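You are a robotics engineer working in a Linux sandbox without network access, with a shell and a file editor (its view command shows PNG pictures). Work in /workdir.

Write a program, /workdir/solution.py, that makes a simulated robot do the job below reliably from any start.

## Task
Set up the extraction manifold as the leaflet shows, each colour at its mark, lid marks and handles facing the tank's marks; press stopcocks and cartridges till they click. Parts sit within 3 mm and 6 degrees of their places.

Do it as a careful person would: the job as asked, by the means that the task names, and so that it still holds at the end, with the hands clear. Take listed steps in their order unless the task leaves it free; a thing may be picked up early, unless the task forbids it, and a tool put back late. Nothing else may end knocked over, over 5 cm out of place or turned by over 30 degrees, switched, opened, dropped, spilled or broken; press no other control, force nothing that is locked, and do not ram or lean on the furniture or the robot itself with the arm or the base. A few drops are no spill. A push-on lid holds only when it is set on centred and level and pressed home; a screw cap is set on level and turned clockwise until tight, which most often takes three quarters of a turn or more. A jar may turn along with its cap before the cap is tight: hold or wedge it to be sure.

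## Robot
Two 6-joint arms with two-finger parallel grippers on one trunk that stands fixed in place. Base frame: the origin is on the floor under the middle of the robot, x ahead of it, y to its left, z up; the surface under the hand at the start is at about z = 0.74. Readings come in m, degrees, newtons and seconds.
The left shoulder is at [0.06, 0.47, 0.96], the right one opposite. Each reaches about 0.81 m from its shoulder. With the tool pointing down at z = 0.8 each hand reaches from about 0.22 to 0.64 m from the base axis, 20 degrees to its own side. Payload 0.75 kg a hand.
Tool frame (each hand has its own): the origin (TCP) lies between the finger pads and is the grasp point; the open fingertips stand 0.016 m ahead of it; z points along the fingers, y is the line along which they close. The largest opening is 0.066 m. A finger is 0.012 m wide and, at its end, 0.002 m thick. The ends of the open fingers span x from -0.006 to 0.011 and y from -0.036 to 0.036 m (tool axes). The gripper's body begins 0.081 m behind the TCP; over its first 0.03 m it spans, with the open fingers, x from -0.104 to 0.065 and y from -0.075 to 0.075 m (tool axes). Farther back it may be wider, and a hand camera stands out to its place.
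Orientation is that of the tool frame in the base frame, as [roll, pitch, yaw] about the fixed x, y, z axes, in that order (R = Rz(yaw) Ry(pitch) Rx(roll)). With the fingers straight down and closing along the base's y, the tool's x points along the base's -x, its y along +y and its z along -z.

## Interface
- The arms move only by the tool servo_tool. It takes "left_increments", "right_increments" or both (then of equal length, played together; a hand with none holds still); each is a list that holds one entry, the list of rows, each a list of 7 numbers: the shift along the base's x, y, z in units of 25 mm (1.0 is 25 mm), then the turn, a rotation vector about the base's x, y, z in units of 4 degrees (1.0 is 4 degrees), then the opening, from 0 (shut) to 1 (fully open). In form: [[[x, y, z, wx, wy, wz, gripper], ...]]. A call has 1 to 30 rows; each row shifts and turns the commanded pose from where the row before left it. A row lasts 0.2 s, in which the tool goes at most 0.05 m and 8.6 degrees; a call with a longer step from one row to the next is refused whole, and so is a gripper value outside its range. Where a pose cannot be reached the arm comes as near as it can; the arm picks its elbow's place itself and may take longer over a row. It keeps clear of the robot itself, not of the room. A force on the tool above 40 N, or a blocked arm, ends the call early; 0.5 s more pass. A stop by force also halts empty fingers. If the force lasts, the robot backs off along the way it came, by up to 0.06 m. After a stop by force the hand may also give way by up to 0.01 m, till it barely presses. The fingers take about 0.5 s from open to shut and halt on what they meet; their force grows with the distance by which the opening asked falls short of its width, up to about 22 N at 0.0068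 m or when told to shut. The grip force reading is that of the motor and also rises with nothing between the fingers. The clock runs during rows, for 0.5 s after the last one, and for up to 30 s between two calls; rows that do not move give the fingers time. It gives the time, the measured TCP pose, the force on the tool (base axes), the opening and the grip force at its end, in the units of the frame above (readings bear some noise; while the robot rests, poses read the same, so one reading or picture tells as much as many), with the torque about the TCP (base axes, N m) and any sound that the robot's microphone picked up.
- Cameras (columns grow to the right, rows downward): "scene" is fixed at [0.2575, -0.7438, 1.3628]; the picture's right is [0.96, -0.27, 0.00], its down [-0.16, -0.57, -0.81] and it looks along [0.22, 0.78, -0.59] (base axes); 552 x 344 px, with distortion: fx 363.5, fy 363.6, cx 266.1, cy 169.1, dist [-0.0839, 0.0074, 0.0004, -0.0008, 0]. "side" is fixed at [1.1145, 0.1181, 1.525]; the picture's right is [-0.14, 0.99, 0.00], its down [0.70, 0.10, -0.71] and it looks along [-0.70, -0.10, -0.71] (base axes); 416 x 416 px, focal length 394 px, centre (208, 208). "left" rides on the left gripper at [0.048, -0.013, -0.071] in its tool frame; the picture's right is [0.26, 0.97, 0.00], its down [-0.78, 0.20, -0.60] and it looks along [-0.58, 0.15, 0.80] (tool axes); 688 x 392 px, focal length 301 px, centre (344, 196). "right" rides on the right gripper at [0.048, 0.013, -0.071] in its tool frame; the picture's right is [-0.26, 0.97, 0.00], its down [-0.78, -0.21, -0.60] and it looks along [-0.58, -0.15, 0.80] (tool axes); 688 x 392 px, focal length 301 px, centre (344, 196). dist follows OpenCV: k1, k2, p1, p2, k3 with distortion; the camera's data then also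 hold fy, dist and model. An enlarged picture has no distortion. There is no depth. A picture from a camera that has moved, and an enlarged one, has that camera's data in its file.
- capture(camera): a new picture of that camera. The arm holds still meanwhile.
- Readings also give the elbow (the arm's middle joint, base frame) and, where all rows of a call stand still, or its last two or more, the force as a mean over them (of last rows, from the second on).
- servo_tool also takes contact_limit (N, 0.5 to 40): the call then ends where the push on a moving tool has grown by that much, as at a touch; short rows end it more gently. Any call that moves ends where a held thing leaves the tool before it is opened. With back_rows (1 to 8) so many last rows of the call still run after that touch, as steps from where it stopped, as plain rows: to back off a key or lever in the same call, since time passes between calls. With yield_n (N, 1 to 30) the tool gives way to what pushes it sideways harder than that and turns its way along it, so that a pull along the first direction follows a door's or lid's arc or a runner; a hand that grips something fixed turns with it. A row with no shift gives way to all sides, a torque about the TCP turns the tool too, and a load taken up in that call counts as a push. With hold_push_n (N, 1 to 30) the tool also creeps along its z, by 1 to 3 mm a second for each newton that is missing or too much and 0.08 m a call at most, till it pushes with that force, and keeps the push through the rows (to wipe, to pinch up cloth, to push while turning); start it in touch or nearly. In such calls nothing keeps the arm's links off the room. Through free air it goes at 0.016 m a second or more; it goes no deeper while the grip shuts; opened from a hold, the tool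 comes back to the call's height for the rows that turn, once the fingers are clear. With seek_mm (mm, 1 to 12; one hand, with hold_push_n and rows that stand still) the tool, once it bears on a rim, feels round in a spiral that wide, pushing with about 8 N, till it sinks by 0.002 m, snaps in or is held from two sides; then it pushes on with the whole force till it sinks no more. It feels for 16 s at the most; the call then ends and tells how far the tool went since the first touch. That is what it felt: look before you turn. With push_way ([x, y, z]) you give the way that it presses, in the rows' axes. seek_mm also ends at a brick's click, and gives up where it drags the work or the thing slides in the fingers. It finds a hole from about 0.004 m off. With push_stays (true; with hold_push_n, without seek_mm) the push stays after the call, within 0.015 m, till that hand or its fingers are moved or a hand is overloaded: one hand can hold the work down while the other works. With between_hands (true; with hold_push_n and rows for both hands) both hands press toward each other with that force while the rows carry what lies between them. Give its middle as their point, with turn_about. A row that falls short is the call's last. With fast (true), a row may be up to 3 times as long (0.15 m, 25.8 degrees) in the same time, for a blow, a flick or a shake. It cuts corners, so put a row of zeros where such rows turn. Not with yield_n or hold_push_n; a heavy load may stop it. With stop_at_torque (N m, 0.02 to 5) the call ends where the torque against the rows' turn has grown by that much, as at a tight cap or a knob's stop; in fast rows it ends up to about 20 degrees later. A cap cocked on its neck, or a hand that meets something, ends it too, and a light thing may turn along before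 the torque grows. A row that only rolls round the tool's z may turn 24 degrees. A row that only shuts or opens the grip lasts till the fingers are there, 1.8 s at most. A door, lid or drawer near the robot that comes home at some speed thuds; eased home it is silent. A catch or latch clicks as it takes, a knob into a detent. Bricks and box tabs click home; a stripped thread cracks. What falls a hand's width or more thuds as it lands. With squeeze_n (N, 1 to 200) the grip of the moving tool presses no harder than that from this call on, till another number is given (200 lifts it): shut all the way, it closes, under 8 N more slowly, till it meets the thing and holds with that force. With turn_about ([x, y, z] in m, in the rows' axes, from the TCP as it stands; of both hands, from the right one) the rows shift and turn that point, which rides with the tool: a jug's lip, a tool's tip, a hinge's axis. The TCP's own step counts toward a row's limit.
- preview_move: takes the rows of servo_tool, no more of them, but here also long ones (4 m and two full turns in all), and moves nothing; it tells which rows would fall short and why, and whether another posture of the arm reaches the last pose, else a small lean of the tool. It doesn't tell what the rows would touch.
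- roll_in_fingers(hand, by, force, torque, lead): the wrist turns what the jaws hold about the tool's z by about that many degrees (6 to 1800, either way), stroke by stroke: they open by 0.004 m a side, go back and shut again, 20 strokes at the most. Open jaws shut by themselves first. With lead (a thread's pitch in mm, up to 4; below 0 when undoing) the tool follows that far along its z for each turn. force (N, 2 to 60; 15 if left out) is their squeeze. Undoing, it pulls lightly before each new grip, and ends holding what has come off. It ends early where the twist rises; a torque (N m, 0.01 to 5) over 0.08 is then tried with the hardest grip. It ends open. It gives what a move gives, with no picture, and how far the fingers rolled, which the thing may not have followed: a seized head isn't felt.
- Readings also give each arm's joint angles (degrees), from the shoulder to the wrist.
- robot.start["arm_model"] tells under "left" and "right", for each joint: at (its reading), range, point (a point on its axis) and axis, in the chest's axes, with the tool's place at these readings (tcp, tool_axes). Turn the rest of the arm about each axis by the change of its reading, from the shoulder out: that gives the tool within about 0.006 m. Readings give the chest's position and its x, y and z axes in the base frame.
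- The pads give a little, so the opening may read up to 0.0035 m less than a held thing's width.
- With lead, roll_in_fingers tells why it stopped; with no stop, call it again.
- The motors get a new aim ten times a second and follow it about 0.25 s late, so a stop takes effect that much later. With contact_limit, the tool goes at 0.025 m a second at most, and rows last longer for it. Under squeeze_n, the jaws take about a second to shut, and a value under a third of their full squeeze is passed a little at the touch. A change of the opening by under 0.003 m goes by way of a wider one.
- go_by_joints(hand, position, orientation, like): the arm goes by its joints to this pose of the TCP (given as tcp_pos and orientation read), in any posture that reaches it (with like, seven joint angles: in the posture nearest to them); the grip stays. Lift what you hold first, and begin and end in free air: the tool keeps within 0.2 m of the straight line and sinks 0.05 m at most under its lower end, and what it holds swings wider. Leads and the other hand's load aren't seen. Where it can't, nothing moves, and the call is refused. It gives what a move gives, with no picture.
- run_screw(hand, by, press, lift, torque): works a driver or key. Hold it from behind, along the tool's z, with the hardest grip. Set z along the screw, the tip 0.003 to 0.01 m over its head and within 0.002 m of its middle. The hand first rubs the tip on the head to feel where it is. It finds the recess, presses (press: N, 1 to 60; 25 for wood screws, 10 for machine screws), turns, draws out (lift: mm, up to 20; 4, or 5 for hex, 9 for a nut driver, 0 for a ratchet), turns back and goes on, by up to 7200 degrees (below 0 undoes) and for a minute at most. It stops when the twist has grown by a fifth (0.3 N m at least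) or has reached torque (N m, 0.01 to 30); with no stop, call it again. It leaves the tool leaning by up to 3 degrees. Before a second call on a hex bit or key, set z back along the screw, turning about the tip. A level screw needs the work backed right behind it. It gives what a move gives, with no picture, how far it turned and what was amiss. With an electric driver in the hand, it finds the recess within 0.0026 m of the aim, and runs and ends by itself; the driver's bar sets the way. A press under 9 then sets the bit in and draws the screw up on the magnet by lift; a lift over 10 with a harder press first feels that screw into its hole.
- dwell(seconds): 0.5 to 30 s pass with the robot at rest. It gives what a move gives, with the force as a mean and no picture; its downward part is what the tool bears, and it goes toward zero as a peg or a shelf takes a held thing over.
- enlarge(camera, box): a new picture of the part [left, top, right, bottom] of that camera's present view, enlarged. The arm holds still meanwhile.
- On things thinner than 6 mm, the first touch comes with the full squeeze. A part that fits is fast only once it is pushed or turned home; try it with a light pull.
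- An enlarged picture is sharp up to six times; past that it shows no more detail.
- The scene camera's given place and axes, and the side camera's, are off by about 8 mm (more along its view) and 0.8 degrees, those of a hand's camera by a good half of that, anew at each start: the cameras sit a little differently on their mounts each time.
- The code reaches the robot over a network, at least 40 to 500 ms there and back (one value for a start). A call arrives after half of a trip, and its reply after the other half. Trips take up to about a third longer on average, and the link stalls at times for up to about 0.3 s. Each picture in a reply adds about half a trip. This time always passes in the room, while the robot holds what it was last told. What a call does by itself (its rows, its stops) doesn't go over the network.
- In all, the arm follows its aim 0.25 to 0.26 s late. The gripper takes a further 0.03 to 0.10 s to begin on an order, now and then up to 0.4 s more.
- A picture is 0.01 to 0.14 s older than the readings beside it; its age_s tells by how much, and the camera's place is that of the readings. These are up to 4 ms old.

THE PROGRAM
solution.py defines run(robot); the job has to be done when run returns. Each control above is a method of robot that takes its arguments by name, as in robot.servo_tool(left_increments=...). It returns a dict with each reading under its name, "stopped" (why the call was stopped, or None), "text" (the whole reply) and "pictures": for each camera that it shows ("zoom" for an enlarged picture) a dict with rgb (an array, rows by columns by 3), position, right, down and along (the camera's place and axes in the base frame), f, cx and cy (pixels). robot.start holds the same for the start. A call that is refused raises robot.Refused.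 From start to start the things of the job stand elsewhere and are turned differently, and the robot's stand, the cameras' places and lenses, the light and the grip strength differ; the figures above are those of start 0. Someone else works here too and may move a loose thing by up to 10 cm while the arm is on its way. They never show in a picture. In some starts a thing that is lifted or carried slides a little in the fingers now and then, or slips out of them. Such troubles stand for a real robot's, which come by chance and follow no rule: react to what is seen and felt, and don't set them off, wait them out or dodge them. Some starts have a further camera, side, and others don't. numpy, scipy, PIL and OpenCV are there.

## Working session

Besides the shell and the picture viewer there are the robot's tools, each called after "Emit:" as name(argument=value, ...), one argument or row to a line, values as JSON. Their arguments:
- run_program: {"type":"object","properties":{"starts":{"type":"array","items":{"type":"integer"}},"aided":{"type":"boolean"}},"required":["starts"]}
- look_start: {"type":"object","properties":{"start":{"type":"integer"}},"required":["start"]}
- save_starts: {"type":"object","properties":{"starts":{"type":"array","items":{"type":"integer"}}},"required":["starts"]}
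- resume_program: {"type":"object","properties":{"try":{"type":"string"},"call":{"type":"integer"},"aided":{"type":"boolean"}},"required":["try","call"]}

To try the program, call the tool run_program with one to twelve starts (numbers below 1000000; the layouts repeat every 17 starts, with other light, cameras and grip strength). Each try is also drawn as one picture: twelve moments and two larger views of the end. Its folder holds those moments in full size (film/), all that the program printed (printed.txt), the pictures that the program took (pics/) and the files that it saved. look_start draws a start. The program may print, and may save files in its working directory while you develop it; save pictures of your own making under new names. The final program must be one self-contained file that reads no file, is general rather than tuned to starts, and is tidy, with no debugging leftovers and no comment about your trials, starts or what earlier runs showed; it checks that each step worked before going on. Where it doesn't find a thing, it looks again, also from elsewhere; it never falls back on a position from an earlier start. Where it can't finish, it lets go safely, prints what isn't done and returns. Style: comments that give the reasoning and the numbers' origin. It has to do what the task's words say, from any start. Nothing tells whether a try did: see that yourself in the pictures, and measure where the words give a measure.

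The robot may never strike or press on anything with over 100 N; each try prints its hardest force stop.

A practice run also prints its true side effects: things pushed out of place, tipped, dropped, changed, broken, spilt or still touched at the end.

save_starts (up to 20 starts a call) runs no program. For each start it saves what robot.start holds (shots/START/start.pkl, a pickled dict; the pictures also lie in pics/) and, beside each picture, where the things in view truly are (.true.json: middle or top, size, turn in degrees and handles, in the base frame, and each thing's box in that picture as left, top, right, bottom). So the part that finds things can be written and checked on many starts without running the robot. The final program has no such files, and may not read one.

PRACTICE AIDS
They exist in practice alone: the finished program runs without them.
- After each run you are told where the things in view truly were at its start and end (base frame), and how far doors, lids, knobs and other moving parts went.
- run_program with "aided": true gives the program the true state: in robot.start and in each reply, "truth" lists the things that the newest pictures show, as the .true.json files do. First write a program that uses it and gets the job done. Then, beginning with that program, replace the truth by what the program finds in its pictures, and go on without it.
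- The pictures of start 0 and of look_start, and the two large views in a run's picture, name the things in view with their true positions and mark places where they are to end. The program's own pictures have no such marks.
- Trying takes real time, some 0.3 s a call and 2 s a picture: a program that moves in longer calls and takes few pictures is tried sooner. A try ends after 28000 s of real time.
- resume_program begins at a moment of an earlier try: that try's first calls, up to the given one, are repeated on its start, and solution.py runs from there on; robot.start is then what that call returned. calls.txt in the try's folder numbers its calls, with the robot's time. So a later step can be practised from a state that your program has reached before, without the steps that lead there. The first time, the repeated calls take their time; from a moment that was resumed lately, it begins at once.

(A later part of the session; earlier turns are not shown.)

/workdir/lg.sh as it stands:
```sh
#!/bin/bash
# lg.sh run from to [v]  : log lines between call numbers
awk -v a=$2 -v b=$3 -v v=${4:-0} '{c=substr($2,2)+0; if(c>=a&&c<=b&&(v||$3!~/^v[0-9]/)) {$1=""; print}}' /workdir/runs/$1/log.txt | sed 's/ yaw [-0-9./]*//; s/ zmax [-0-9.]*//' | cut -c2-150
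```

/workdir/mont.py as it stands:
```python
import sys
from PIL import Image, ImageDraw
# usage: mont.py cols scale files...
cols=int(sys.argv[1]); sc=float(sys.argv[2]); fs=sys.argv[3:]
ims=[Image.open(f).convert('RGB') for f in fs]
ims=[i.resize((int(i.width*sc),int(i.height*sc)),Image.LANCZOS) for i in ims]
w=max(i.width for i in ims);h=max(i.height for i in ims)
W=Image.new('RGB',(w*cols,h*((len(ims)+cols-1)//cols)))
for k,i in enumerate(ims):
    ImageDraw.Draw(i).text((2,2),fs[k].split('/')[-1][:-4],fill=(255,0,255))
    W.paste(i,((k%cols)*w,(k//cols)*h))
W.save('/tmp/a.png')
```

```bash
cd /workdir; ./lg.sh 022_start10 78 150 1 | grep -v SURVEY | head -120
```

```text
c78 v14 rests green tube m0.74 n27 err [2.5 7.2 -6.2] tilt 1.2/0
c78 v14 rests green cartridge m0.40 n69 err [-55.9 688.4 38.6] tilt 1.5/88
c78 FOUND green tube err [4.2 -3.1 -0.1] tilt 1.2/0
c78 INSTALL rack
c78 PLAN rack 0.5L(94,z78 l10^)
c81 v15 l rack m0.92 n90 [1.2 0.4 -0.9 0.2 -1. 0.1] err [4.5 -2.6 -1.4] tilt 0.3/0
c82 settle left 1 [0.2 -0.7 -0.1 0.1 0.2 -0. ]
c85 settle left 2 [-0.4 -0.7 0.6 0.1 0.1 -0. ]
c86 grip left 0.0 11.2 [1. 0.1 -0. ]
c88 v16 l rack m0.85 n83 [-0.6 3.5 -8.1 2.2 0. -0.6] err [4.9 -1.8 -1.2] tilt 2.4/3
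c88 PLAN rack -0.7L(94,z83 l10^)
c90 vantage 120
c93 v17 l rack m0.53 n116 [-2.2 -0.3 1.9 -3.2 -2.9 -1.4] err [1.9 -3.4 10.7] tilt 4.0/5
c93 v17 l tank m0.86 n51 [-0.1 -0.3 2.1 0.3 0.1 -0.2] err [3.5 -4.1 2.9] tilt 0.3/0
c93 v18 r rack m0.66 n222 [1.2 -8.4 2.2 -1. -0.7 -1.1] err [6.9 -13.2 11.2] tilt 0.9/5
c93 v18 r tank m0.70 n202 [0.6 0.3 -0.1 -0.1 -0.3 -0.2] err [3.8 -3.2 1. ] tilt 0.3/0
c93 v17 l rack m0.48 n108 [0.3 0.2 2. -0.6 -1. 0. ] err [2.1 -3.3 9.7] tilt 3.3/5
c93 v17 l tank m0.86 n51 [0. 0.1 0.8 0.2 0.1 -0. ] err [3.4 -4.1 3. ] tilt 0.2/0
c93 v18 r rack m0.67 n222 [-0.2 -1.1 -2.3 -1.1 -0.2 0.1] err [2.3 -4.3 5.3] tilt 3.2/5
c93 v18 r tank m0.70 n201 [-0.6 1.8 -1.7 -0.2 -0.3 -0.1] err [2.4 -1.9 0.6] tilt 0.5/0
c93 v17 l rack m0.50 n99 [-0.2 0.6 0.3 -0.2 -0.2 -0.4] err [2.9 -3.8 6.1] tilt 2.9/5
c93 v17 l tank m0.86 n51 [-0.1 -0. 0.3 0.2 0.3 -0.1] err [3.6 -4.1 1.9] tilt 0.3/0
c93 v18 r rack m0.66 n217 [0.3 -0.9 0.2 -0.3 -0.1 -0. ] err [3.5 -5.2 6. ] tilt 3.0/5
c93 v18 r tank m0.70 n201 [0. 0.1 -0.2 -0.1 -0.2 -0.1] err [3.4 -3.6 1.6] tilt 0.2/0
c93 MEASURE True off [-2. -0.7 111.3] ang [-2.5 -1.4 -1.4] truly [-2.3 -2. 107.4] tilt 5
c94 settle left 1 [-0.3 1. 1.5 0. -0.2 -0.1]
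c96 v19 l rack m0.54 n115 [-0.8 2. 0. 1.3 -0.8 0.1] err [1.7 -2.6 5.9] tilt 1.6/8
c96 v19 l tank m0.81 n44 [-0.4 0.1 1.6 0.2 0. -0.2] err [3.1 -3.9 3.4] tilt 0.2/0
c96 v20 r rack m0.50 n176 [2.9 -6.5 1.5 0.1 -0.4 -0. ] err [5.7 -10.1 7.5] tilt 0.7/8
c96 v20 r tank m0.71 n199 [0.5 0.7 -1.1 -0. -0.2 -0.1] err [3.7 -3. 0.7] tilt 0.2/0
c96 v19 l rack m0.54 n115 [-0.4 1.1 -0.4 1.3 0.5 0.2] err [1.7 -2.6 5.9] tilt 1.7/8
c96 v19 l tank m0.81 n44 [-0. 0. 1.8 0.2 0.2 -0.1] err [3.1 -3.9 2.8] tilt 0.3/0
c96 v20 r rack m0.48 n176 [0.4 -2.4 -0.3 -0.2 1.1 -0.1] err [2.9 -4.9 6. ] tilt 0.7/8
c96 v20 r tank m0.71 n199 [0. 0.2 -0.3 -0.1 -0.2 -0.1] err [2.9 -3.5 0.8] tilt 0.2/0
c96 v19 l rack m0.55 n117 [-0.2 0.6 0.4 0.3 0.1 0.1] err [1.6 -2.4 6.6] tilt 1.5/8
c96 v19 l tank m0.81 n44 [-0. 0. 0.2 0.2 0.2 -0. ] err [3.2 -3.9 1.1] tilt 0.3/0
c96 v20 r rack m0.46 n176 [-0.3 -0.6 -0.6 -0.5 1. -0.1] err [2.3 -2.9 5.7] tilt 0.8/8
c96 v20 r tank m0.71 n199 [0.1 0.1 -0.1 -0.1 -0.2 -0.1] err [2.9 -3.6 0.9] tilt 0.2/0
c96 MEASURE True off [0.4 1.2 101.3] ang [-0.6 -1.8 -0. ] truly [-0.2 0.4 95.4] tilt 8
c100 settle left 4 [0.4 -0.3 -0.4 -0. -0.2 0. ]
c103 v21 l rack m0.52 n115 [-0.4 1.5 -0.8 1.8 0.6 0.1] err [2. -2.9 6.5] tilt 2.0/9
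c103 v21 l tank m0.85 n50 [0.3 -0.1 1.7 0.2 0. -0.1] err [3.3 -4.1 2.4] tilt 0.2/0
c103 v22 r rack m0.46 n175 [0.8 -0.9 -0.2 -0.9 0.6 -0.2] err [3.1 -3.2 7. ] tilt 1.1/9
c103 v22 r tank m0.73 n199 [1.1 0.4 -0.2 -0.1 -0.2 -0. ] err [3.9 -3.2 0.7] tilt 0.2/0
c103 v21 l rack m0.52 n115 [-0.3 0.8 -0.6 1. 0.4 0.1] err [2. -2.9 6.5] tilt 2.0/9
c103 v21 l tank m0.85 n50 [0. 0. 1.4 0.2 0.1 -0.1] err [3.4 -4.1 2.2] tilt 0.2/0
c103 v22 r rack m0.48 n175 [-0.3 -0.7 -1.4 -0.3 0.9 -0.2] err [2.4 -3.4 5.7] tilt 1.4/9
c103 v22 r tank m0.73 n199 [0. 0.2 -0.2 -0.1 -0.2 -0.1] err [3.1 -3.7 0.7] tilt 0.2/0
c103 v21 l rack m0.53 n115 [-0.2 0.5 0. 0.6 0.2 0.1] err [2. -3. 7.1] tilt 1.5/9
c103 v21 l tank m0.85 n50 [-0. 0. 0.3 0.2 0.3 -0.1] err [3.5 -4.1 1.1] tilt 0.4/0
c103 v22 r rack m0.46 n175 [-0.6 -0.2 0.3 -0.5 0.9 -0.2] err [2.2 -2.8 7.4] tilt 1.3/9
c103 v22 r tank m0.72 n199 [0.1 0.1 -0.2 -0.1 -0.1 -0.1] err [3.2 -3.7 0.8] tilt 0.2/0
c103 MEASURE True off [-1.2 -0.1 87.9] ang [0.7 0.4 0.1] truly [1.6 -0.3 81.4] tilt 9
c103 ENTERED 94.0 off [-1.2 -0.1 87.9] ang [0.7 0.4 0.1]
c106 v23 l rack m0.54 n122 [1.9 3.3 1. -2.8 -1.8 0.6] err [3.2 -4.7 18.6] tilt 5.2/14
c106 v23 l tank m0.87 n63 [-0.3 -0. 1.6 0.3 0. -0.1] err [3. -4.2 2.3] tilt 0.3/0
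c106 v24 r rack m0.57 n197 [1. 3.4 8.7 1.3 0.1 -0.2] err [3.9 -7.9 26.4] tilt 0.6/14
c106 v24 r tank m0.72 n203 [0.8 0.7 -0.2 -0.1 -0.2 -0. ] err [3.9 -3.1 0.7] tilt 0.3/0
c106 v23 l rack m0.54 n122 [0.7 1.6 0.5 2.8 0.1 0.4] err [3.2 -5.1 22.8] tilt 1.8/14
c106 v23 l tank m0.87 n63 [-0.1 0.1 3.5 0.3 0.3 -0.3] err [3.3 -4.3 1.7] tilt 0.5/0
c106 v24 r rack m0.55 n196 [0.8 -1.6 0.2 0.7 -0.3 -0.5] err [3.1 -6.7 22.5] tilt 3.7/14
c106 v24 r tank m0.74 n197 [-0.2 0.9 -1.2 -0.3 -0.1 -0.1] err [2.9 -2.8 -2.8] tilt 0.3/0
c106 v23 l rack m0.52 n120 [0.9 -0. -0.3 0.3 -0.6 0.5] err [3.3 -5.3 23.4] tilt 4.1/14
c106 v23 l tank m0.88 n63 [-0.2 -0.1 0.6 0.2 0.5 -0.2] err [3.5 -4.2 0.5] tilt 0.7/0
c106 v24 r rack m0.50 n196 [-0.1 0. 0.3 0.2 -0.1 -0.4] err [2.7 -5.2 24. ] tilt 3.9/14
c106 v24 r tank m0.73 n197 [0.1 0.3 -0.5 -0.2 -0. -0.2] err [3.3 -3.4 -0.4] tilt 0.2/0
c106 MEASURE True off [3.7 -10.4 86.3] ang [-5.2 -2.2 0.5] truly [4.8 -0.5 66.4] tilt 14
c107 settle left 1 [0.6 -0.6 0.2 0.1 0.1 0. ]
c110 v25 l rack m0.50 n126 [-0.7 1.1 1.4 -3.6 -2.1 -0.2] err [5.2 -8.1 27.2] tilt 5.4/23
c110 v25 l tank m0.82 n51 [0.3 0.4 2.1 0.2 0. -0.1] err [3.2 -3.8 2.9] tilt 0.2/0
c110 v26 r rack m0.35 n174 [2.2 -4.8 -0. -0.3 -0.4 -0.3] err [9.3 -16.6 26. ] tilt 1.7/23
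c110 v26 r tank m0.72 n197 [1.1 0.8 -0.2 -0.1 -0.2 0. ] err [3.9 -3.1 0.7] tilt 0.2/0
c110 v25 l rack m0.51 n126 [-0. -0. 1.4 -0.3 -0.2 0. ] err [5.1 -8. 28.3] tilt 6.4/23
c110 v25 l tank m0.82 n51 [0. -0. 1.6 0.2 0.1 -0.1] err [3.3 -3.9 2.5] tilt 0.3/0
c110 v26 r rack m0.51 n220 [-1.6 2.6 2. 1.7 -1.3 -0.2] err [2.8 -6.9 29. ] tilt 5.5/23
c110 v26 r tank m0.72 n197 [-0. 0.2 -0.2 -0.1 -0.1 -0.1] err [3. -3.4 0.8] tilt 0.2/0
c110 v25 l rack m0.51 n126 [-0.5 -0.3 -0. -0.3 1.2 0. ] err [5.2 -8.2 29.2] tilt 5.8/23
c110 v25 l tank m0.81 n51 [-0.3 -0.3 0.3 0.4 0.3 -0.3] err [3.6 -3.9 0.3] tilt 0.7/0
c110 v26 r rack m0.50 n222 [-0. 0.1 0.3 0.7 0.1 -0.1] err [4.9 -8.6 29.5] tilt 5.6/23
c110 v26 r tank m0.72 n197 [0.4 -0.3 0.1 -0.2 -0.1 -0.3] err [3.9 -3.4 0.3] tilt 0.2/0
c110 MEASURE True off [2.7 -3.4 80.6] ang [-5.2 -2.8 0.1] truly [-5.6 0.4 53.4] tilt 23
c111 TEXT [] stopped in row 4 (left hand): the held thing left the tool; the commanded pose is now the measured one
c111 TROUBLE the left arm was stopped: stopped in row 4 (left hand): the held thing left the tool; the commanded pose is now the measured one
c112 grip right 66.0 66.0 [1.3 -1.3 -1.1]
c113 grip left 0.0 0.0 [-0.1 0.3 -0.1]
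c113 LOSE rack get_clear
c114 grip left 10.0 9.9 [0.7 -0.9 -0.3]
c129 FOUND rack err [-5.4 14.5 -27.2] tilt 3.6/25
c129 PLAN rack 0.6R(-94,z78 l10)
c130 LOSE rack scan
c132 FOUND rack err [-5.6 14.5 -26.4] tilt 3.2/25
c132 PLAN rack 0.6R(-94,z78 l10)
c133 LOSE rack scan
c135 FOUND rack err [-5.7 15.2 -26. ] tilt 2.7/25
c135 PLAN rack 0.6R(-94,z78 l10)
c136 LOSE rack scan
c138 FOUND rack err [-5. 13.1 -24.8] tilt 3.0/25
c138 PLAN rack 0.6R(-94,z78 l10)
c141 v27 r rack m0.12 n88 [-0.1 -14.4 0.8 -2.6 0.3 -0.3] err [-4.8 0.7 -24.2] tilt 5.6/25
c141 LOSE rack sight_lying
c141 TROUBLE the rack is not where it was thought to be
c142 grip left 66.0 66.0 [-0.5 0.8 0.7]
c143 grip right 17.0 17.0 [-0.1 -0.3 0.3]
```

```bash
cd /workdir; rm -f /tmp/a.png; d=runs/022_start10; python3 mont.py 3 0.8 $d/v015.jpg $d/v016.jpg $d/v017.jpg $d/v018.jpg $d/v020.jpg $d/v022.jpg $d/v024.jpg $d/v026.jpg $d/v027.jpg; cat src/c_models.py
```

```text
# ------------------------------------------------------------------------------------------
# The things. Sizes are in mm, measured on the parts by fitting outlines to close-up pictures.
# Each frame has z up from the foot, x along the row of four, and the marks on the -y side.
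# ------------------------------------------------------------------------------------------

BENCH = 0.74
SEATS = {RED: -60, YELLOW: -20, GREEN: 20, BLUE: 60}  # marks 1 to 4 along the tank, rack and lid
BOARD_TOP = 8
TANK_FLOOR, TANK_RIM = 16, 110
POST_X, POST_TOP, RACK_FLOOR, RACK_DECK = 94, 90, 4, 50
LID_UNDERSIDE, LID_TOP, PORT_TOP = 22.8, 32.8, 41.3
TUBE_TOP, STOPCOCK_TOP, CARTRIDGE_TOP = 82, 29, 73
TIP, PLUG = 7, 6.7  # the length of the tips of stopcocks and cartridges, and how deep they plug in


def tank_shape():
    marks = [box(colour, span(22, x), span(12.7, -42.7), (8.1, 8.2)) for colour, x in SEATS.items()]
    glass = [box(PLAIN, span(236), span(5, side * 27.5), (8, TANK_RIM)) for side in (-1, 1)]
    glass += [box(PLAIN, span(5, side * 115.5), span(60), (8, TANK_RIM)) for side in (-1, 1)]
    gauge = [Round(PLAIN, span(21), 21, frame=shift(140 * MM, 0, 72 * MM) @ turn(0, 90 * DEG)),
             box(PLAIN, (118, 149), (-9, 27), (26, 52))]
    base = [box(DARK, span(254.5), span(109.5), (0.8, 8)), box(WHITE, span(170), span(16.5, -42.7), (8, 8.1))]
    return Shape(base + marks + gauge, glass, glazed=True)


def rack_shape():
    plates = [box(WHITE, span(222.4), span(46), zs) for zs in ((0, RACK_FLOOR), (15, 18), (46.5, RACK_DECK))]
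    posts = [Round(WHITE, (RACK_DECK, POST_TOP), 6, at=(side * POST_X, 0)) for side in (-1, 1)]
    holes = [Round(PLAIN, (RACK_DECK, RACK_DECK + 0.1), 8.6, at=(x, 0), rims=(1,)) for x in SEATS.values()]
    return Shape(plates + posts + holes)


def lid_shape():
    marks = [box(colour, span(21.5, x), span(10.3, -21), (LID_TOP, LID_TOP + 0.1)) for colour, x in SEATS.items()]
    ports = [Round(DARK, (LID_TOP, PORT_TOP), 5.9, at=(x, 0)) for x in SEATS.values()]
    legs = [Round(DARK, (4, LID_UNDERSIDE), 3.9, at=at, rims=()) for at in itertools.product(span(216), span(40))]
    underneath = box(PLAIN, span(222), span(46), (0, LID_UNDERSIDE))
    return Shape([box(WHITE, span(235), span(59), (LID_UNDERSIDE, LID_TOP))] + marks + ports + legs, [underneath])


def tube_shape(colour):
    bore = Round(PLAIN, (76, 76.05), 8.1, rims=())  # seen from inside, the band is too dull to count
    return Shape([Round(colour, (60, 76), 8.1), bore], [Round(PLAIN, (0, TUBE_TOP), 8)])


def tip_solids():
    return [Round(WHITE, (0, 0.6), 1.5, 2.1, rims=(0,)), Round(WHITE, (0.6, TIP), 2.1, rims=())]


def stopcock_shape(colour):
    hub = Round(colour, (4.5, 10.3), 3.85, frame=shift(z=14 * MM) @ turn(0, 90 * DEG), rims=())
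    handle = box(colour, span(15.6), (-13.8, -10.3), span(5.2, 14))
    socket = Round(SLATE, (26.3, 26.35), 2.45, rims=(1,), sunk=4.5)
    return Shape(tip_solids() + [Round(WHITE, (TIP, 20.5), 6.5), Round(WHITE, (20.5, STOPCOCK_TOP), 6), socket, hub, handle])


def cartridge_shape(colour):
    return Shape(tip_solids() + [
        Round(WHITE, (TIP, 11), 4, 8, rims=(0,)), Round(WHITE, (11, 49), 8, rims=(0,)), Round(colour, (49, 65), 8.1),
        Round(WHITE, (65, 71), 8, rims=()), Round(WHITE, (71, CARTRIDGE_TOP), 10)])


CUPS = (-78, -26, 26, 78)


def tube_board_shape():
    plate = [box(GREY, span(260), span(250), (7.7, BOARD_TOP)), box(WHITE, span(90), span(13, -117), (8, 8.1))]
    return Shape(plate + [Round(SLATE, (8, 29), 12, at=(x, -75)) for x in CUPS],
                 [box(PLAIN, span(260), span(250), (0, 8))] + [Round(PLAIN, (29, 32), 12, at=(x, -75)) for x in CUPS])


def cartridge_board_shape():
    plate = [box(GREY, span(220), span(170), (7.7, BOARD_TOP)), box(WHITE, span(90), span(14, -77), (8, 8.1))]
    stands = [(x, y, radius, top) for x in CUPS for y, radius, top in ((50, 12, 35), (-35, 6, 18))]
    rims = [Round(PLAIN, (top, top + 3), radius, at=(x, y)) for x, y, radius, top in stands]
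    return Shape(plate + [Round(SLATE, (8, top), radius, at=(x, y)) for x, y, radius, top in stands],
                 [box(PLAIN, span(220), span(170), (0, 8))] + rims)


def leaflet_shape():
    """A sheet that leans back on its easel, taken as one wedge."""
    return Shape([Block(WHITE, [(x, y, z) for x in span(420) for y, z in ((-96, 0), (90, 265), (96, 0), (96, 265))])])


LEAFLET_FOOT = box(WHITE, span(420), (-96, -56), (0, 1))  # the sheet's lowest strip, as if it lay flat

# The beam that carries the arms, their feet on it, and the mast behind them.
TRUNK = Shape([box(DARK, (-200, 175), span(1200), (0, 835)), box(DARK, (-200, -40), span(100), (835, 1600))]
              + [Round(DARK, (835, 1000), 95, at=(60, y)) for y in span(940)])
FOREARM_SHAPE = Shape([Round(DARK, (-30, 330), 40)])

# A hand's frame has the tool's axes and its origin midway between the very ends of the fingers.
FINGERTIPS = shift(3 * MM, 0, 16 * MM)
# Cuts through a finger: z, its extent in x, and how far its inner and outer face lie beyond the gap.
FINGER_CUTS = [(0, (-5, 5), (0, 1.6)), (-22, (-12.1, 9.6), (1.9, 11)), (-45, (-19.5, 14.4), (4.3, 19.5)),
               (-64, (-26, 20), (5.5, 23)), (-97, (-30, 24), (4, 24))]


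def finger_solids(gap, pieces):
    return [Block(DARK, [(cut[1][i], side * (gap / MM / 2 + cut[2][j]), cut[0])
                         for i in (0, 1) for j in (0, 1) for cut in (back, front)])
            for front, back in zip(FINGER_CUTS, FINGER_CUTS[1:pieces + 1]) for side in (-1, 1)]


class Hand:
    """A gripper at one opening: as a body, as what hides things from its own camera, and as points."""

    def __init__(self, gap):
        fingers = finger_solids(gap, 4)
        knuckles = shift(13 * MM, 0, -66 * MM) @ turn(0, 90 * DEG)
        bulges = [Round(DARK, span(20, side * (gap / MM / 2 + 15.7)), 11.5, frame=knuckles) for side in (-1, 1)]
        rail, motor = box(DARK, (-28, 20), span(150), (-127, -97)), box(DARK, span(64), span(56), (-215, -127))
        housing = box(DARK, (-108, -28), span(50), (-162, -112))
        camera = box(DARK, (20, 63), span(48), (-107, -81))
        self.body = Shape(fingers + bulges + [rail, motor, housing, camera])
        self.screen = Shape(fingers + bulges + [rail])
        # Points stand sparser away from the tips, and each then stands for a ball of half that spacing.
        spacings = [2.5, 2.5, 5, 5] + [8] * 6 + [14] * 4
        skins = [solid.skin(spacing * MM) for solid, spacing in zip(self.body.solids, spacings)]
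        self.points = np.concatenate(skins)
        self.radii = np.interp(-self.points[:, 2], [0.015, 0.045, 0.1], [0, 1 * MM, 7 * MM])

    @staticmethod
    @functools.lru_cache(None)
    def _of(millimetres):
        return Hand(millimetres * MM)

    @staticmethod
    def at(gap):
        return Hand._of(max(0, round(gap / MM)))
```

View /tmp/a.png

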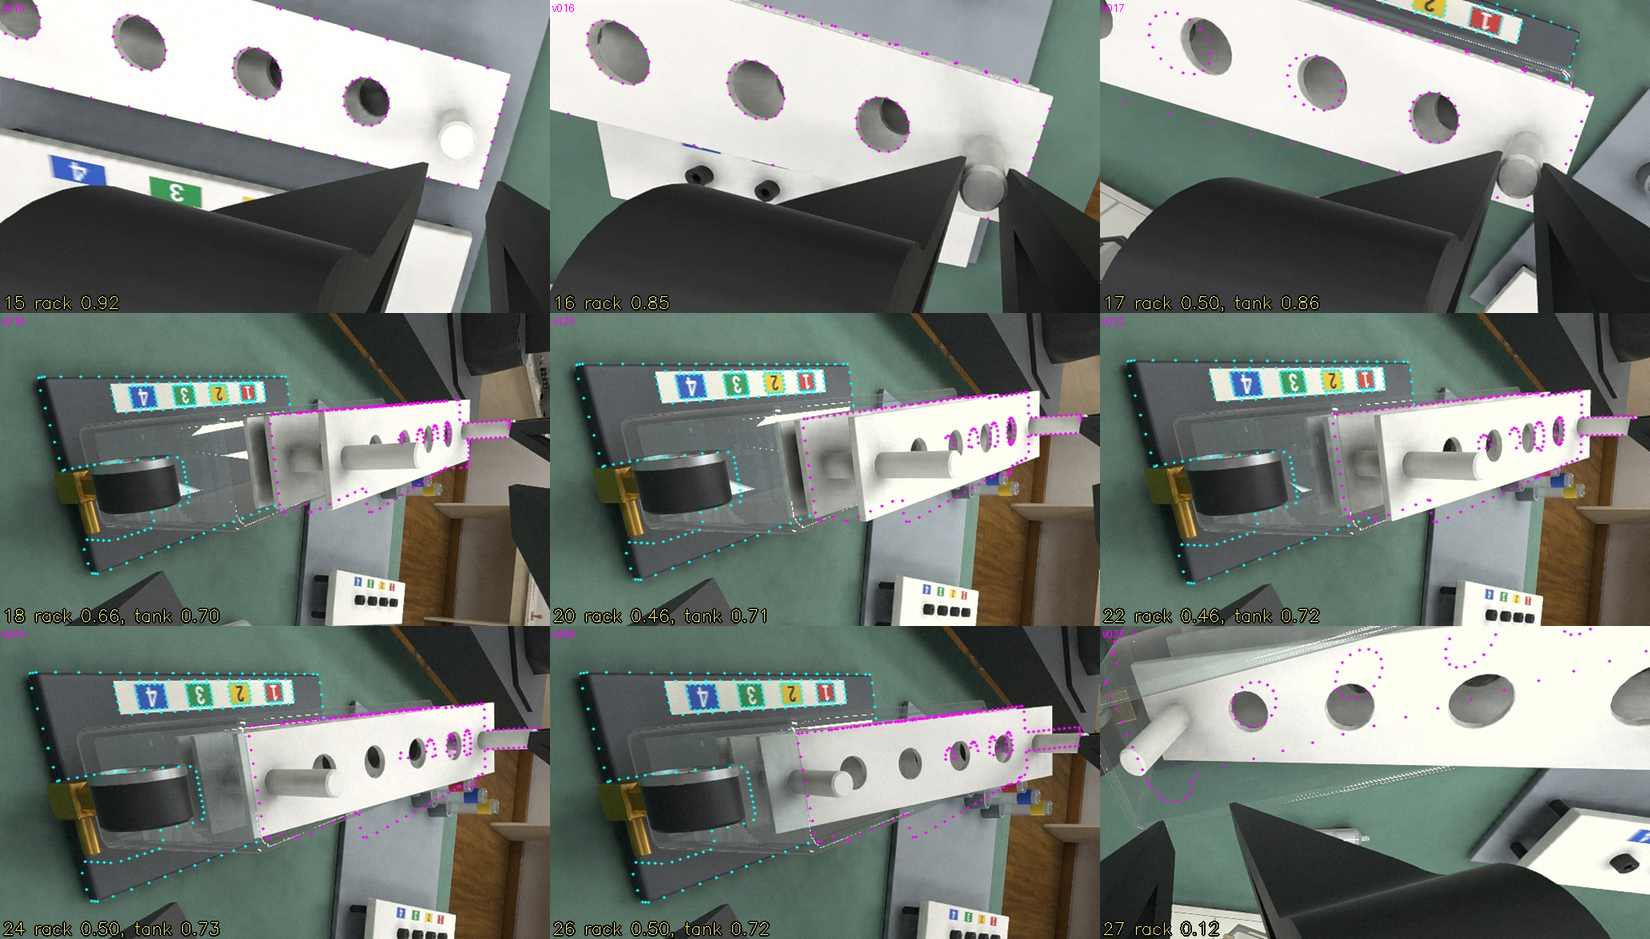

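```bash
cd /workdir; ./lg.sh 022_start14 345 382 1 | cut -c1-130| head -50; echo; ./lg.sh 022_start15 298 345 1 | cut -c1-130 | head -60
```

```text
c345 v69 r blue tube m0.69 n26 [-1.8 0.4 1.4 -0.1 0.7 0. ] err [0.7 2.3 1.8] tilt 0.7/0
c345 v69 r rack m0.71 n26 [0.4 -0.2 -0.1 0.1 -0.6 0.3] err [1.9 2.6 0.3] tilt 0.6/0
c345 v70 l blue tube m0.71 n30 [-0.9 2.5 0.1 -0.6 -0.2 -0. ] err [0.9 4.8 0.5] tilt 0.6/0
c345 v70 l rack m0.64 n103 [-0.7 1.1 -0.8 0.1 -0. 0.4] err [1.2 3.8 -0.4] tilt 0.1/0
c345 v69 r blue tube m0.69 n26 [-1.5 0.2 1. 0.1 0.5 -0. ] err [0.8 2.3 1.8] tilt 0.6/0
c345 v69 r rack m0.72 n26 [0.5 0. -0.1 0. -0.6 0.1] err [1.9 2.6 0.3] tilt 0.6/0
c345 v70 l blue tube m0.71 n30 [-0.2 0.8 0.4 -0.3 -0.4 0. ] err [1.4 3.2 1.2] tilt 0.6/0
c345 v70 l rack m0.64 n103 [-0. -0.2 -0. 0.1 -0.1 0.2] err [1.8 2.4 0.4] tilt 0.1/0
c345 v69 r blue tube m0.69 n26 [-0.8 0. 0.4 0. 0.3 -0. ] err [1.4 2.2 1.2] tilt 0.5/0
c345 v69 r rack m0.72 n26 [0.2 0.1 0.1 0.1 -0.5 0.2] err [1.7 2.7 0.5] tilt 0.5/0
c345 v70 l blue tube m0.71 n30 [0. 0.2 0.2 -0.3 -0.3 0. ] err [1.7 2.6 0.9] tilt 0.5/0
c345 v70 l rack m0.64 n103 [-0.1 -0.1 -0. 0.1 -0.1 0.3] err [1.8 2.5 0.5] tilt 0.1/0
c345 MEASURE True off [-0.2 0.2 0.3] ang [-0.3 0.2 0. ] truly [-0.9 -0.1 0. ] tilt 0
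c345 RESULT blue tube True truly [-0.9 -0.1 0. ] tilt 0 cpu 6
c345 INSTALL lid
c345 PLAN lid 3.8L(0,z26 l0) [377.1 466.3 741.5]
c349 v71 l lid m0.95 n172 [-0.2 0.6 0.2 0.4 0.1 0.1] err [0.2 2.1 0.5] tilt 0.5/0
c352 settle left 3 [0.5 -0.3 -1.2 0. -0.1 -0.1]
c354 settle left 1 [0.5 -0.8 0.4 -0. 0.1 -0.2]
c355 grip left 0.0 59.5 [0.6 -0.9 -0. ]
c357 v72 l lid m0.94 n170 [0.1 -0.4 -0.4 -0.6 -0.4 -0.1] err [0.2 1.9 -0.3] tilt 0.1/0
c357 PLAN lid 3.7L(-2,z27 l0) [378.9 510.3 741.5]
c358 TEXT [] stopped in row 19 (left hand): the held thing left the tool; the commanded pose is now the measured one
c358 TROUBLE the left arm was stopped: stopped in row 19 (left hand): the held thing left the tool; the commanded pose is now the 
c359 grip right 22.7 22.7 [-0.9 -1.8 -1.7]
c360 grip left 0.0 0.0 [1.4 -0.6 0.2]
c360 LOSE lid get_clear
c361 grip left 10.0 10.1 [-0.2 0.3 0.1]
c369 FOUND lid err [85.2 -464.8 -5.1] tilt 3.5/176
c369 PLAN lid inf
c369 TROUBLE there is no way to take the lid to its place
c370 grip left 65.8 65.8 [0.4 0.3 0.1]
c371 grip right 66.0 66.1 [0.2 -0.4 1. ]
c371 PLAN lid inf
c371 TROUBLE there is no way to take the lid to its place
c372 grip left 65.8 65.8 [-0.2 -0. 0. ]
c373 grip right 66.0 66.1 [-0. 0. 0.2]
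c373 PLAN lid inf
c373 TROUBLE there is no way to take the lid to its place
c374 grip left 65.8 65.8 [-0.2 0.2 0. ]
c375 grip right 66.0 66.1 [-0.1 0. 0.2]
c375 PLAN lid inf
c375 TROUBLE there is no way to take the lid to its place
c376 grip left 65.8 65.8 [-0.1 0.1 0.1]
c377 grip right 66.0 66.1 [-0. -0.1 0.2]
c377 PLAN lid inf
c377 TROUBLE there is no way to take the lid to its place
c378 grip left 65.8 65.8 [-0.1 -0. 0. ]
c379 grip right 66.0 66.1 [-0. 0. 0.1]
c379 TROUBLE None

c298 v60 l blue tube m0.64 n16 [1.2 0.3 1. -0.3 -0.6 0. ] err [-2.4 2.1 -0. ] tilt 0.7/0
c298 v60 l rack m0.00 n0 [0. 0. 0. 0. 0. 0.] err [-2.1 1.6 -1. ] tilt 0.0/0
c298 v61 r blue tube m0.62 n28 [0.4 1.2 0.6 0.3 -0. 0. ] err [-2.8 2.5 -0.4] tilt 0.3/0
c298 v61 r rack m0.81 n70 [-0.8 0.4 0.7 -0.1 0. -0.4] err [-2.9 2.1 -0.3] tilt 0.1/0
c298 v60 l blue tube m0.64 n16 [0.3 -0. 0.1 -0. -0.3 0. ] err [-2.6 2.1 -0. ] tilt 0.3/0
c298 v60 l rack m0.40 n7 [-0.2 0.4 -0.1 -0. -0. 0.1] err [-2.9 2.2 -0.2] tilt 0.0/0
c298 v61 r blue tube m0.62 n28 [0.1 0.4 -0. 0.3 -0. 0. ] err [-2.6 2.3 -0.1] tilt 0.2/0
c298 v61 r rack m0.81 n70 [-0. 0.1 0.1 -0.1 0. -0. ] err [-2.7 2. -0.1] tilt 0.1/0
c298 v60 l blue tube m0.64 n16 [0.1 0. -0. 0. -0. -0. ] err [-2.8 2.2 -0.1] tilt 0.1/0
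c298 v60 l rack m0.43 n6 [0. 0. 0. 0. -0. 0.1] err [-2.7 2.2 -0.4] tilt 0.0/0
c298 v61 r blue tube m0.61 n29 [0. 0.1 -0. 0.1 -0. -0. ] err [-2.9 2.2 -0.1] tilt 0.1/0
c298 v61 r rack m0.80 n70 [-0. -0.1 0.1 -0.1 -0. -0. ] err [-2.8 2.3 -0.3] tilt 0.1/0
c298 MEASURE True off [0.4 -0. 0.3] ang [-0.1 0.1 0.5] truly [0.1 0.1 0. ] tilt 0
c298 RESULT blue tube True truly [0.1 0.1 0. ] tilt 0 cpu 4
c298 INSTALL lid
c298 PLAN lid 3.7L(-1,z26 l10) [335.6 -54.6 741.5]
c302 v62 l lid m0.95 n168 [-0.7 -0.5 -1.2 -0.5 0.2 -0.1] err [-5.7 2. -1. ] tilt 0.5/0
c304 settle left 2 [0.5 -0.8 -0.3 -0.1 -0.2 -0.1]
c308 settle left 3 [-0.1 1.3 -2.4 0. 0.1 0.1]
c309 grip left 0.0 59.7 [0. 0.3 0.2]
c311 v63 l lid m0.92 n172 [0. 1. 0.1 0.1 0.1 0.1] err [-5.5 2.3 -2.2] tilt 0.0/0
c311 PLAN lid 3.7L(-1,z24 l10) [302.8 -44.8 741.5]
c317 settle left 4 [0.4 -0.6 1.3 -0. -0.1 0.1]
c319 grip left 66.0 65.9 [2. -2.3 0.1]
c321 v64 l lid m0.95 n166 [1.6 0.1 -2.5 0.3 -0.1 0. ] err [-3.1 -0. 0.1] tilt 0.5/0
c321 PLAN lid 1.2R(3,z27 l40^)
c326 v65 r lid m0.94 n149 [1.2 -0.5 -0.4 -0.8 -0.4 -0. ] err [-2. -0.3 -0.3] tilt 0.4/0
c328 settle right 2 [-0.2 -0.2 0.4 0.2 0. -0.1]
c329 settle right 0 [0.1 0.3 -0.5 0.2 -0.2 -0.1]
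c330 grip right 0.0 59.7 [1. 0.2 0.1]
c332 v66 r lid m0.91 n127 [0. -0. -0.3 0.2 -0. -0.4] err [-2.3 0.3 -0.3] tilt 0.5/0
c332 PLAN lid -0.3R(3,z27 l40^)
c334 vantage 120
c337 v67 r lid m0.90 n128 [0.1 0.2 0. 0.1 -0.1 0. ] err [-2. 2.8 -1.7] tilt 0.8/1
c337 v67 r tank m0.00 n0 [0. 0. 0. 0. 0. 0.] err [-2.3 3.4 0. ] tilt 0.0/0
c337 v68 l lid m0.94 n229 [0.2 -1.4 0.7 -0.1 0.5 0.1] err [-1.6 1.3 -1. ] tilt 0.7/1
c337 v68 l tank m0.45 n143 [-0.3 -0.2 3.4 0.1 0.3 0.3] err [-2.4 3.1 3.5] tilt 0.3/0
c337 v67 r lid m0.90 n128 [0.3 0.1 -0.2 0.2 -0.5 -0.1] err [-2. 2.8 -1.7] tilt 0.8/1
c337 v67 r tank m0.00 n0 [0. 0. 0. 0. 0. 0.] err [-2.3 3.4 0.4] tilt 0.0/0
c337 v68 l lid m0.94 n229 [0. -0.1 -0.1 0. 0.1 -0. ] err [-2.1 2.6 -1.6] tilt 0.7/1
c337 v68 l tank m0.43 n151 [-0.7 1. 2.3 0.1 0.3 0.2] err [-2.7 4.4 2.8] tilt 0.3/0
c337 v67 r lid m0.90 n128 [0.3 0.1 -0.2 0.2 -0.5 -0.1] err [-2. 2.8 -1.7] tilt 0.7/1
c337 v67 r tank m0.00 n0 [0. 0. 0. 0. 0. 0.] err [-2.3 3.4 0.4] tilt 0.0/0
c337 v68 l lid m0.94 n229 [-0. -0.1 -0. 0. 0.1 -0. ] err [-2.1 2.7 -1.5] tilt 0.7/1
c337 v68 l tank m0.43 n147 [-0.5 0.2 1.3 -0. 0.3 0.2] err [-2.6 3.7 1.7] tilt 0.3/0
c337 LOSE tank measure
c337 TROUBLE the tank is not where it was
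c338 grip left 65.9 65.9 [0.1 0.9 0.1]
c339 grip right 0.0 59.7 [-1.1 0.1 -0.5]
c340 v69 r lid m0.90 n128 [0.3 0.1 -0.2 0.2 -0.6 -0.1] err [-1.8 2.9 -1.7] tilt 0.8/1
```

```bash
cd /workdir; rm -f /tmp/a.png; d=runs/022_start15; ls runs/022_start14/film | head -20; ls runs/022_start14/pics | tail -8;  python3 mont.py 3 0.8 $d/v067.jpg $d/v068.jpg runs/022_start14/v072.jpg $(ls runs/022_start14/pics/*.png | tail -6); ./lg.sh 022_start15 340 420 1 | cut -c1-130 | head -20; cat src/d_vision.py
```

```text
00_0s.png
01_23s.png
02_69s.png
03_104s.png
04_148s.png
05_213s.png
06_265s.png
07_371s.png
08_460s.png
09_570s.png
10_788s.png
11_822s.png
414_right.json
414_right.png
416_left.json
416_left.png
458_scene.json
458_scene.png
459_side.json
459_side.png
c340 v69 r lid m0.90 n128 [0.3 0.1 -0.2 0.2 -0.6 -0.1] err [-1.8 2.9 -1.7] tilt 0.8/1
c405 TROUBLE None
c406 grip left 65.9 65.9 [-0. 1.4 0. ]
c407 grip right 0.0 59.7 [0.1 1.1 -0.9]
c408 v70 r lid m0.88 n125 [0.2 -0.1 0.1 -0.1 -0.2 -0.3] err [0.4 1.6 -0.4] tilt 49.5/50
c411 settle right 1 [1.4 0.3 0.1 0. 0.1 0. ]
c413 grip right 66.0 65.9 [0. 0. 0.1]
c415 v71 r lid m0.95 n203 [0.3 -1.8 -2.4 0. 0.1 1.7] err [-0.9 -0.3 0.5] tilt 0.2/0
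c415 RESULT lid False truly [-308.5 263.8 -87.4] tilt 0 cpu 15
c415 INSTALL lid
# ------------------------------------------------------------------------------------------
# Seeing: a shape's outline is laid on the edges of one or more pictures.
# ------------------------------------------------------------------------------------------

# For each paint, the mix of red, green and blue that is higher inside it than beside it. The
# colours' mixes sum to zero, so that shade and gloss make no edges in them.
EDGE_MIX = np.array([[1, -.75, -.25], [.6, .4, -1], [-.6, 1, -.4], [-.5, -.5, 1], [-.3, -.4, -.3],
                     [-.4, -.3, -.3], [.6, 0, .4], [1.2, -2.2, 1.2], [0, 0, 0]], np.float32)
# The step in that mix, as a share of the local brightness, that counts as a full edge.
FULL_EDGE = np.array([.25, .25, .14, .22, .22, .16, .16, .16, 1], np.float32)
# Brightness and two tints: where a white part may be the lighter or the darker, a step in any is an edge.
ANY_MIX = np.array([[.33, .33, .33], [-.75, 1.5, -.75], [-1.2, 0, 1.2]], np.float32).T
# Hue (degrees), hue tolerance and least saturation of the four colours. The mat is green too,
# with a saturation of 0.2 to 0.3; brass and wood have hues under 40.
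COLOUR_RANGE = {RED: (0, 18, .28), YELLOW: (49, 13, .33), GREEN: (133, 24, .38), BLUE: (222, 17, .33)}


class View:
    """A picture with its camera: pose has x to the right, y down and z along the view."""

    def __init__(self, picture, pose, gains=1.0, screens=()):
        self.pose = pose
        self.focal = float(picture["f"])
        self.centre = np.array([picture["cx"], picture["cy"]], float) - 0.5
        self.rgb, self.gains = picture["rgb"], np.float32(gains)
        self.size = np.array(self.rgb.shape[1::-1])
        self.screens = list(screens)  # (shape, pose) of what may hide the things looked for
        self._blurred, self._colours = {}, {}

    @property
    def image(self):
        return self.rgb.astype(np.float32) * self.gains

    def project(self, points):
        local = (points - self.pose[:3, 3]) @ self.pose[:3, :3]
        depth = np.maximum(local[..., 2], 1e-3)
        return self.centre + self.focal * local[..., :2] / depth[..., None], depth

    def rays(self, pixels):
        flat = (np.asarray(pixels, float) - self.centre) / self.focal
        return flat @ self.pose[:3, :2].T + self.pose[:3, 2]

    def at_height(self, pixels, height):
        rays = self.rays(pixels)
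        return self.pose[:3, 3] + rays * ((height - self.pose[2, 3]) / np.minimum(rays[..., 2:], -1e-3))

    def within(self, pixels, margin=3):
        return ((pixels > margin) & (pixels < self.size - 1 - margin)).all(-1)

    def cast(self, points):
        """Where the ray to each point first meets one of the screens (1: at the point), and the paint there."""
        nearest, paints = np.full(len(points), np.inf), np.full(len(points), PLAIN)
        if not self.screens:
            return nearest, paints
        eye = self.pose[:3, 3]
        middles = np.array([carry(pose, shape.middle) for shape, pose in self.screens]) - eye
        radii = np.array([shape.radius for shape, _ in self.screens])
        crossing = np.sum(middles ** 2, 1) - (unit(points - eye) @ middles.T) ** 2 < radii ** 2
        for k in np.flatnonzero(crossing.any(0)):
            shape, pose = self.screens[k]
            rays, back = np.flatnonzero(crossing[:, k]), inverse(pose)
            hits, found = shape.cast(carry(back, eye), carry(back, points[rays]))
            nearer = hits < nearest[rays]
            nearest[rays[nearer]], paints[rays[nearer]] = hits[nearer], found[nearer]
        return nearest, paints

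    def blurred(self, sigma):
        if sigma not in self._blurred:
            self._blurred[sigma] = cv2.GaussianBlur(self.image, (0, 0), sigma)
        return self._blurred[sigma]

    def colours(self, veiled=False):
        """How surely each pixel is red, yellow, green or blue, from 0 to 1. Behind glass they are half as strong."""
        if veiled not in self._colours:
            hue, saturation, value = cv2.split(cv2.cvtColor(self.blurred(0.8), cv2.COLOR_RGB2HSV))
            saturation = saturation * value / (value + 6) * (2 if veiled else 1)
            self._colours[veiled] = np.dstack([
                np.clip((width + 8 * veiled - np.abs((hue - middle + 180) % 360 - 180)) / 6 + 0.5, 0, 1)
                * np.clip((saturation - least) / 0.1 + 0.5, 0, 1) * (value > 30)
                for middle, width, least in COLOUR_RANGE.values()]).astype(np.float32)
        return self._colours[veiled]

    def patches(self, mask, least=4):
        """Middle and area of the connected patches of a mask."""
        _, _, stats, middles = cv2.connectedComponentsWithStats(mask.astype(np.uint8))
        keep = 1 + np.flatnonzero(stats[1:, cv2.CC_STAT_AREA] >= least)
        return middles[keep], stats[keep, cv2.CC_STAT_AREA]


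def pick_pixels(image, pixels):
    pixels = pixels.astype(np.float32)
    return cv2.remap(image, pixels[..., 0], pixels[..., 1], cv2.INTER_LINEAR, borderMode=cv2.BORDER_REPLICATE)


class Outline:
    """The edge points that a view should show of a shape, each with its normal and inner paint."""

    def __init__(self, view, shape, pose):
        back = inverse(pose)
        eye = carry(back, view.pose[:3, 3])
        local, ways = shape.lines(eye)
        index = np.flatnonzero(view.within(view.project(carry(pose, local))[0]))
        index = index[shape.cast(eye, local[index], shrink=0.25 * MM)[0] > 1]
        hits, backdrop = view.cast(carry(pose, local[index]))
        index, backdrop = index[hits > 0.995], backdrop[hits > 0.995]
        points = carry(pose, local[index])
        pixels, depth = view.project(points)
        along = view.project(points + ways[index] @ pose[:3, :3].T * 1e-4)[0] - pixels
        end_on = np.linalg.norm(along, axis=1) < 0.2 * 1e-4 * view.focal / depth
        normals = unit(along)[:, ::-1] * [1, -1]
        aside = normals @ (back[:3, :3] @ view.pose[:3, :2]).T
        aside *= np.maximum(0.5 * MM, 1.3 * depth / view.focal)[:, None]
        _, paints = shape.cast(eye, np.r_[local[index] - aside, local[index] + aside])
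        before, after = paints.reshape(2, -1)
        blends_in = (np.minimum(before, after) == backdrop) & (np.maximum(before, after) == PLAIN)
        # Off the bench a small part is shaded by the fingers, and behind it may be the lid, the leaflet or the room.
        raised = shape.radius < 50 * MM and pose[2, 3] > BENCH + 30 * MM
        either_way = (np.minimum(before, after) == WHITE) & (backdrop != DARK) & raised
        keep = (before != after) & ~end_on & (either_way | ~blends_in)
        self.either_way = either_way[keep]
        self.points, self.pixels, self.depth = points[keep], pixels[keep], depth[keep]
        self.normals = (normals * np.where(before < after, 1, -1)[:, None])[keep]  # from inside to outside
        self.paints = np.minimum(before, after)[keep]
        self.view = view
        self.veiled = any(screen.encloses(carry(inverse(at) @ pose, shape.middle)) for screen, at in view.screens)

    def contrast(self, pixels, gap, sigma):
        """The step in each point's mix across the pixels (points by tries), and that as a share of a full edge."""
        across = self.normals[:, None] * gap
        image = self.view.blurred(sigma)
        inner, outer = pick_pixels(image, pixels - across), pick_pixels(image, pixels + across)
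        step = ((inner - outer) @ EDGE_MIX[self.paints][:, :, None])[..., 0]
        step[self.either_way] = np.linalg.norm((inner - outer)[self.either_way] @ ANY_MIX, axis=-1)
        share = step / ((inner + outer) @ np.full(3, 1 / 6, np.float32) + 12) / FULL_EDGE[self.paints][:, None]
        tinted = np.flatnonzero(self.paints <= BLUE)
        if len(tinted):
            inward = (self.normals * (1 + 1 * MM * self.view.focal / self.depth)[:, None])[tinted, None]
            # Gloss washes the colour out at a round part's very edge, so it is also sought 1 mm inside.
            sure = np.maximum(*[pick_pixels(self.view.colours(self.veiled), (pixels - across)[tinted] - inside)
                                for inside in (self.normals[tinted, None], inward)])
            share[tinted] *= np.minimum(2 * sure[np.arange(len(tinted)), :, self.paints[tinted]], 1)
        white = self.paints == WHITE
        if white.any():
            red, green, blue = cv2.split(pick_pixels(image, (pixels - across - self.normals[:, None])[white]))
            low, high = np.minimum(np.minimum(red, green), blue), np.maximum(np.maximum(red, green), blue)
            share[white] = np.minimum(share[white], 1.5) * np.clip((low / (high + 6) - 0.72) / 0.08, 0, 1)
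        return step, share * self.view.within(pixels, 1)

    def best_shift(self, reach, stride):
        """The shift in the picture, up to reach pixels, at which the most points lie on edges, and their count."""
        line = np.arange(-int(reach / stride), int(reach / stride) + 1) * stride
        shifts = np.stack(np.meshgrid(line, line), -1).reshape(-1, 2)
        shifts = shifts[np.linalg.norm(shifts, axis=1) <= reach + 1e-6].astype(np.float32)
        pixels = self.pixels.astype(np.float32)[:, None] + shifts
        _, share = self.contrast(pixels, max(1.0, 0.9 * stride), 0.8 if stride < 3.3 else 1.5)
        votes = np.clip(share, -0.3, 1).sum(0)
        return shifts[votes.argmax()], votes.max()

    def nearest_edges(self, reach):
        """For each point, how far out along its normal the picture's edge lies (pixels), and how strong it is."""
        stride = max(1.0, reach / 8)
        offsets = np.arange(-round(reach / stride) - 1, round(reach / stride) + 2) * stride
        pixels = self.pixels[:, None] + self.normals[:, None] * offsets[:, None]
        step, share = self.contrast(pixels, 1.2 * stride, 0.8 if stride < 2 else 1.5)
        peak = (step[:, 1:-1] >= step[:, :-2]) & (step[:, 1:-1] >= step[:, 2:])
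        merit = peak * np.sqrt(np.clip(share[:, 1:-1], 0, 2)) / (1 + 0.6 * (offsets[1:-1] / reach) ** 2)
        rows, best = np.arange(len(step)), merit.argmax(1) + 1
        a, b, c = step[rows, best - 1], step[rows, best], step[rows, best + 1]
        between = np.clip(0.5 * (c - a) / np.maximum(2 * b - a - c, 1e-3), -0.5, 0.5)
        strength = np.clip((share[rows, best] - 0.2) / 0.5, 0, 1) * peak[rows, best - 1]
        return offsets[best] + between * stride, strength

    def rates(self, origin):
        """Pixels that each point moves along its normal for a step of the shape about the origin."""
        slant = np.sum(self.normals * (self.pixels - self.view.centre), 1) / self.view.focal
        rate = np.c_[self.normals, -slant] @ self.view.pose[:3, :3].T * (self.view.focal / self.depth)[:, None]
        return np.c_[rate, cross(self.points - origin, rate)]


class Fit:
    """A pose found in pictures. Of count outline points the share support lies on edges."""

    def __init__(self, pose, outline=None, support=0.0, information=np.zeros((6, 6)), pull=np.zeros(6)):
        """information and pull: the normal equations of the edges alone, for a step from that pose."""
        self.pose, self.outline, self.support, self.information, self.pull = pose, outline, support, information, pull
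        self.count = len(outline.points) if outline else 0

    @property
    def merit(self):
        """Support, marked down where so few points show that they might lie on edges by chance."""
        return self.support * self.count / (self.count + 8)

    @property
    def sound(self):
        """Good enough to bear out a thing that was expected there."""
        return self.support > 0.53 and self.merit > 0.39

    @property
    def evidence(self):
        """How many more points lie on edges than the four in ten that clutter may give."""
        return (self.support - 0.4) * self.count

    def verdict(self, least):
        """The step from the pose that the edges alone ask for, and its inverse covariance.

        Edge points are not independent, and the models' sizes are a percent off. So no fit is better than
        least across the view, and none tells distance or foreshortening well.
        """
        points, eye = self.outline.points, self.outline.view.pose[:3, 3]
        middle, size = points.mean(0), np.linalg.norm(points.std(0))
        along = np.outer(*[unit(middle - eye)] * 2)
        floor = block_diag(least ** 2 * np.eye(3) + np.outer(*[0.012 * (middle - eye)] * 2),
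                           (0.2 * MM / size) ** 2 * along + (0.7 * DEG + 0.5 * MM / size) ** 2 * (np.eye(3) - along))
        rates = step_rates(middle, self.pose[:3, 3])
        spread = np.linalg.inv(self.information + belief(50, 50, 20, 20))
        return spread @ self.pull, np.linalg.inv(6 * spread + rates @ floor @ rates.T)


def belief(across, height, lean, spin):
    """Inverse covariance of a pose known to so many mm across and in height, and degrees of lean and spin."""
    return np.diag(np.array([across * MM, across * MM, height * MM, lean * DEG, lean * DEG, spin * DEG]) ** -2.0)


def refine(view, shape, pose, prior, reach=3 * MM, expected=None):
    """Fit the shape's pose to the view's edges, from a guess that is off by up to reach across the view."""
    expected = pose if expected is None else expected
    for share in (1, 0.7, 0.45, 0.25, 0.12, 0.05, 0):
        outline = Outline(view, shape, pose)
        if len(outline.points) < 6:
            return Fit(pose)
        per_metre = view.focal / np.median(outline.depth)
        # Rounded corners and facets put real edges some 0.1 mm off the plain solids' edges.
        noise = np.hypot(0.4, 0.1 * MM * per_metre)
        window = max(4 * noise, 2.0, share * reach * per_metre)
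        offsets, strength = outline.nearest_edges(window)
        rates, scale, step = outline.rates(pose[:3, 3]), window / 4, np.zeros(6)
        pull = prior @ step_between(pose, expected)
        for slack in (2.5, 1.5, 1.2):  # edges far from the others' verdict lose their say
            weight = strength / scale ** 2 / (1 + ((offsets - rates @ step) / (slack * scale)) ** 2) ** 2
            information = rates.T @ (rates * weight[:, None])
            step = np.linalg.solve(information + prior, rates.T @ (weight * offsets) + pull)
        pose = nudged(pose, step)
    support = np.mean(strength * (np.abs(offsets) < 2.6 * noise))
    return Fit(pose, outline, support, information, prior @ step - pull)


def slide(view, shape, pose, reach, stride, level=True):
    """Move the pose, level or else across the view, to where its outline matches best; also gives the match."""
    outline = Outline(view, shape, pose)
    if len(outline.points) < 6:
        return pose, 0.0
    middle = outline.points.mean(0)
    pixel, depth = view.project(middle)
    per_metre = view.focal / depth
    offset, votes = outline.best_shift(reach * per_metre, max(1.2, stride * per_metre))
    if level and view.rays(pixel + offset)[2] < -0.3:
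        moved = view.at_height(pixel + offset, middle[2])
    else:
        moved = view.pose[:3, 3] + view.rays(pixel + offset) * depth
    return shift(*(moved - middle)) @ pose, votes / (len(outline.points) + 8)
```

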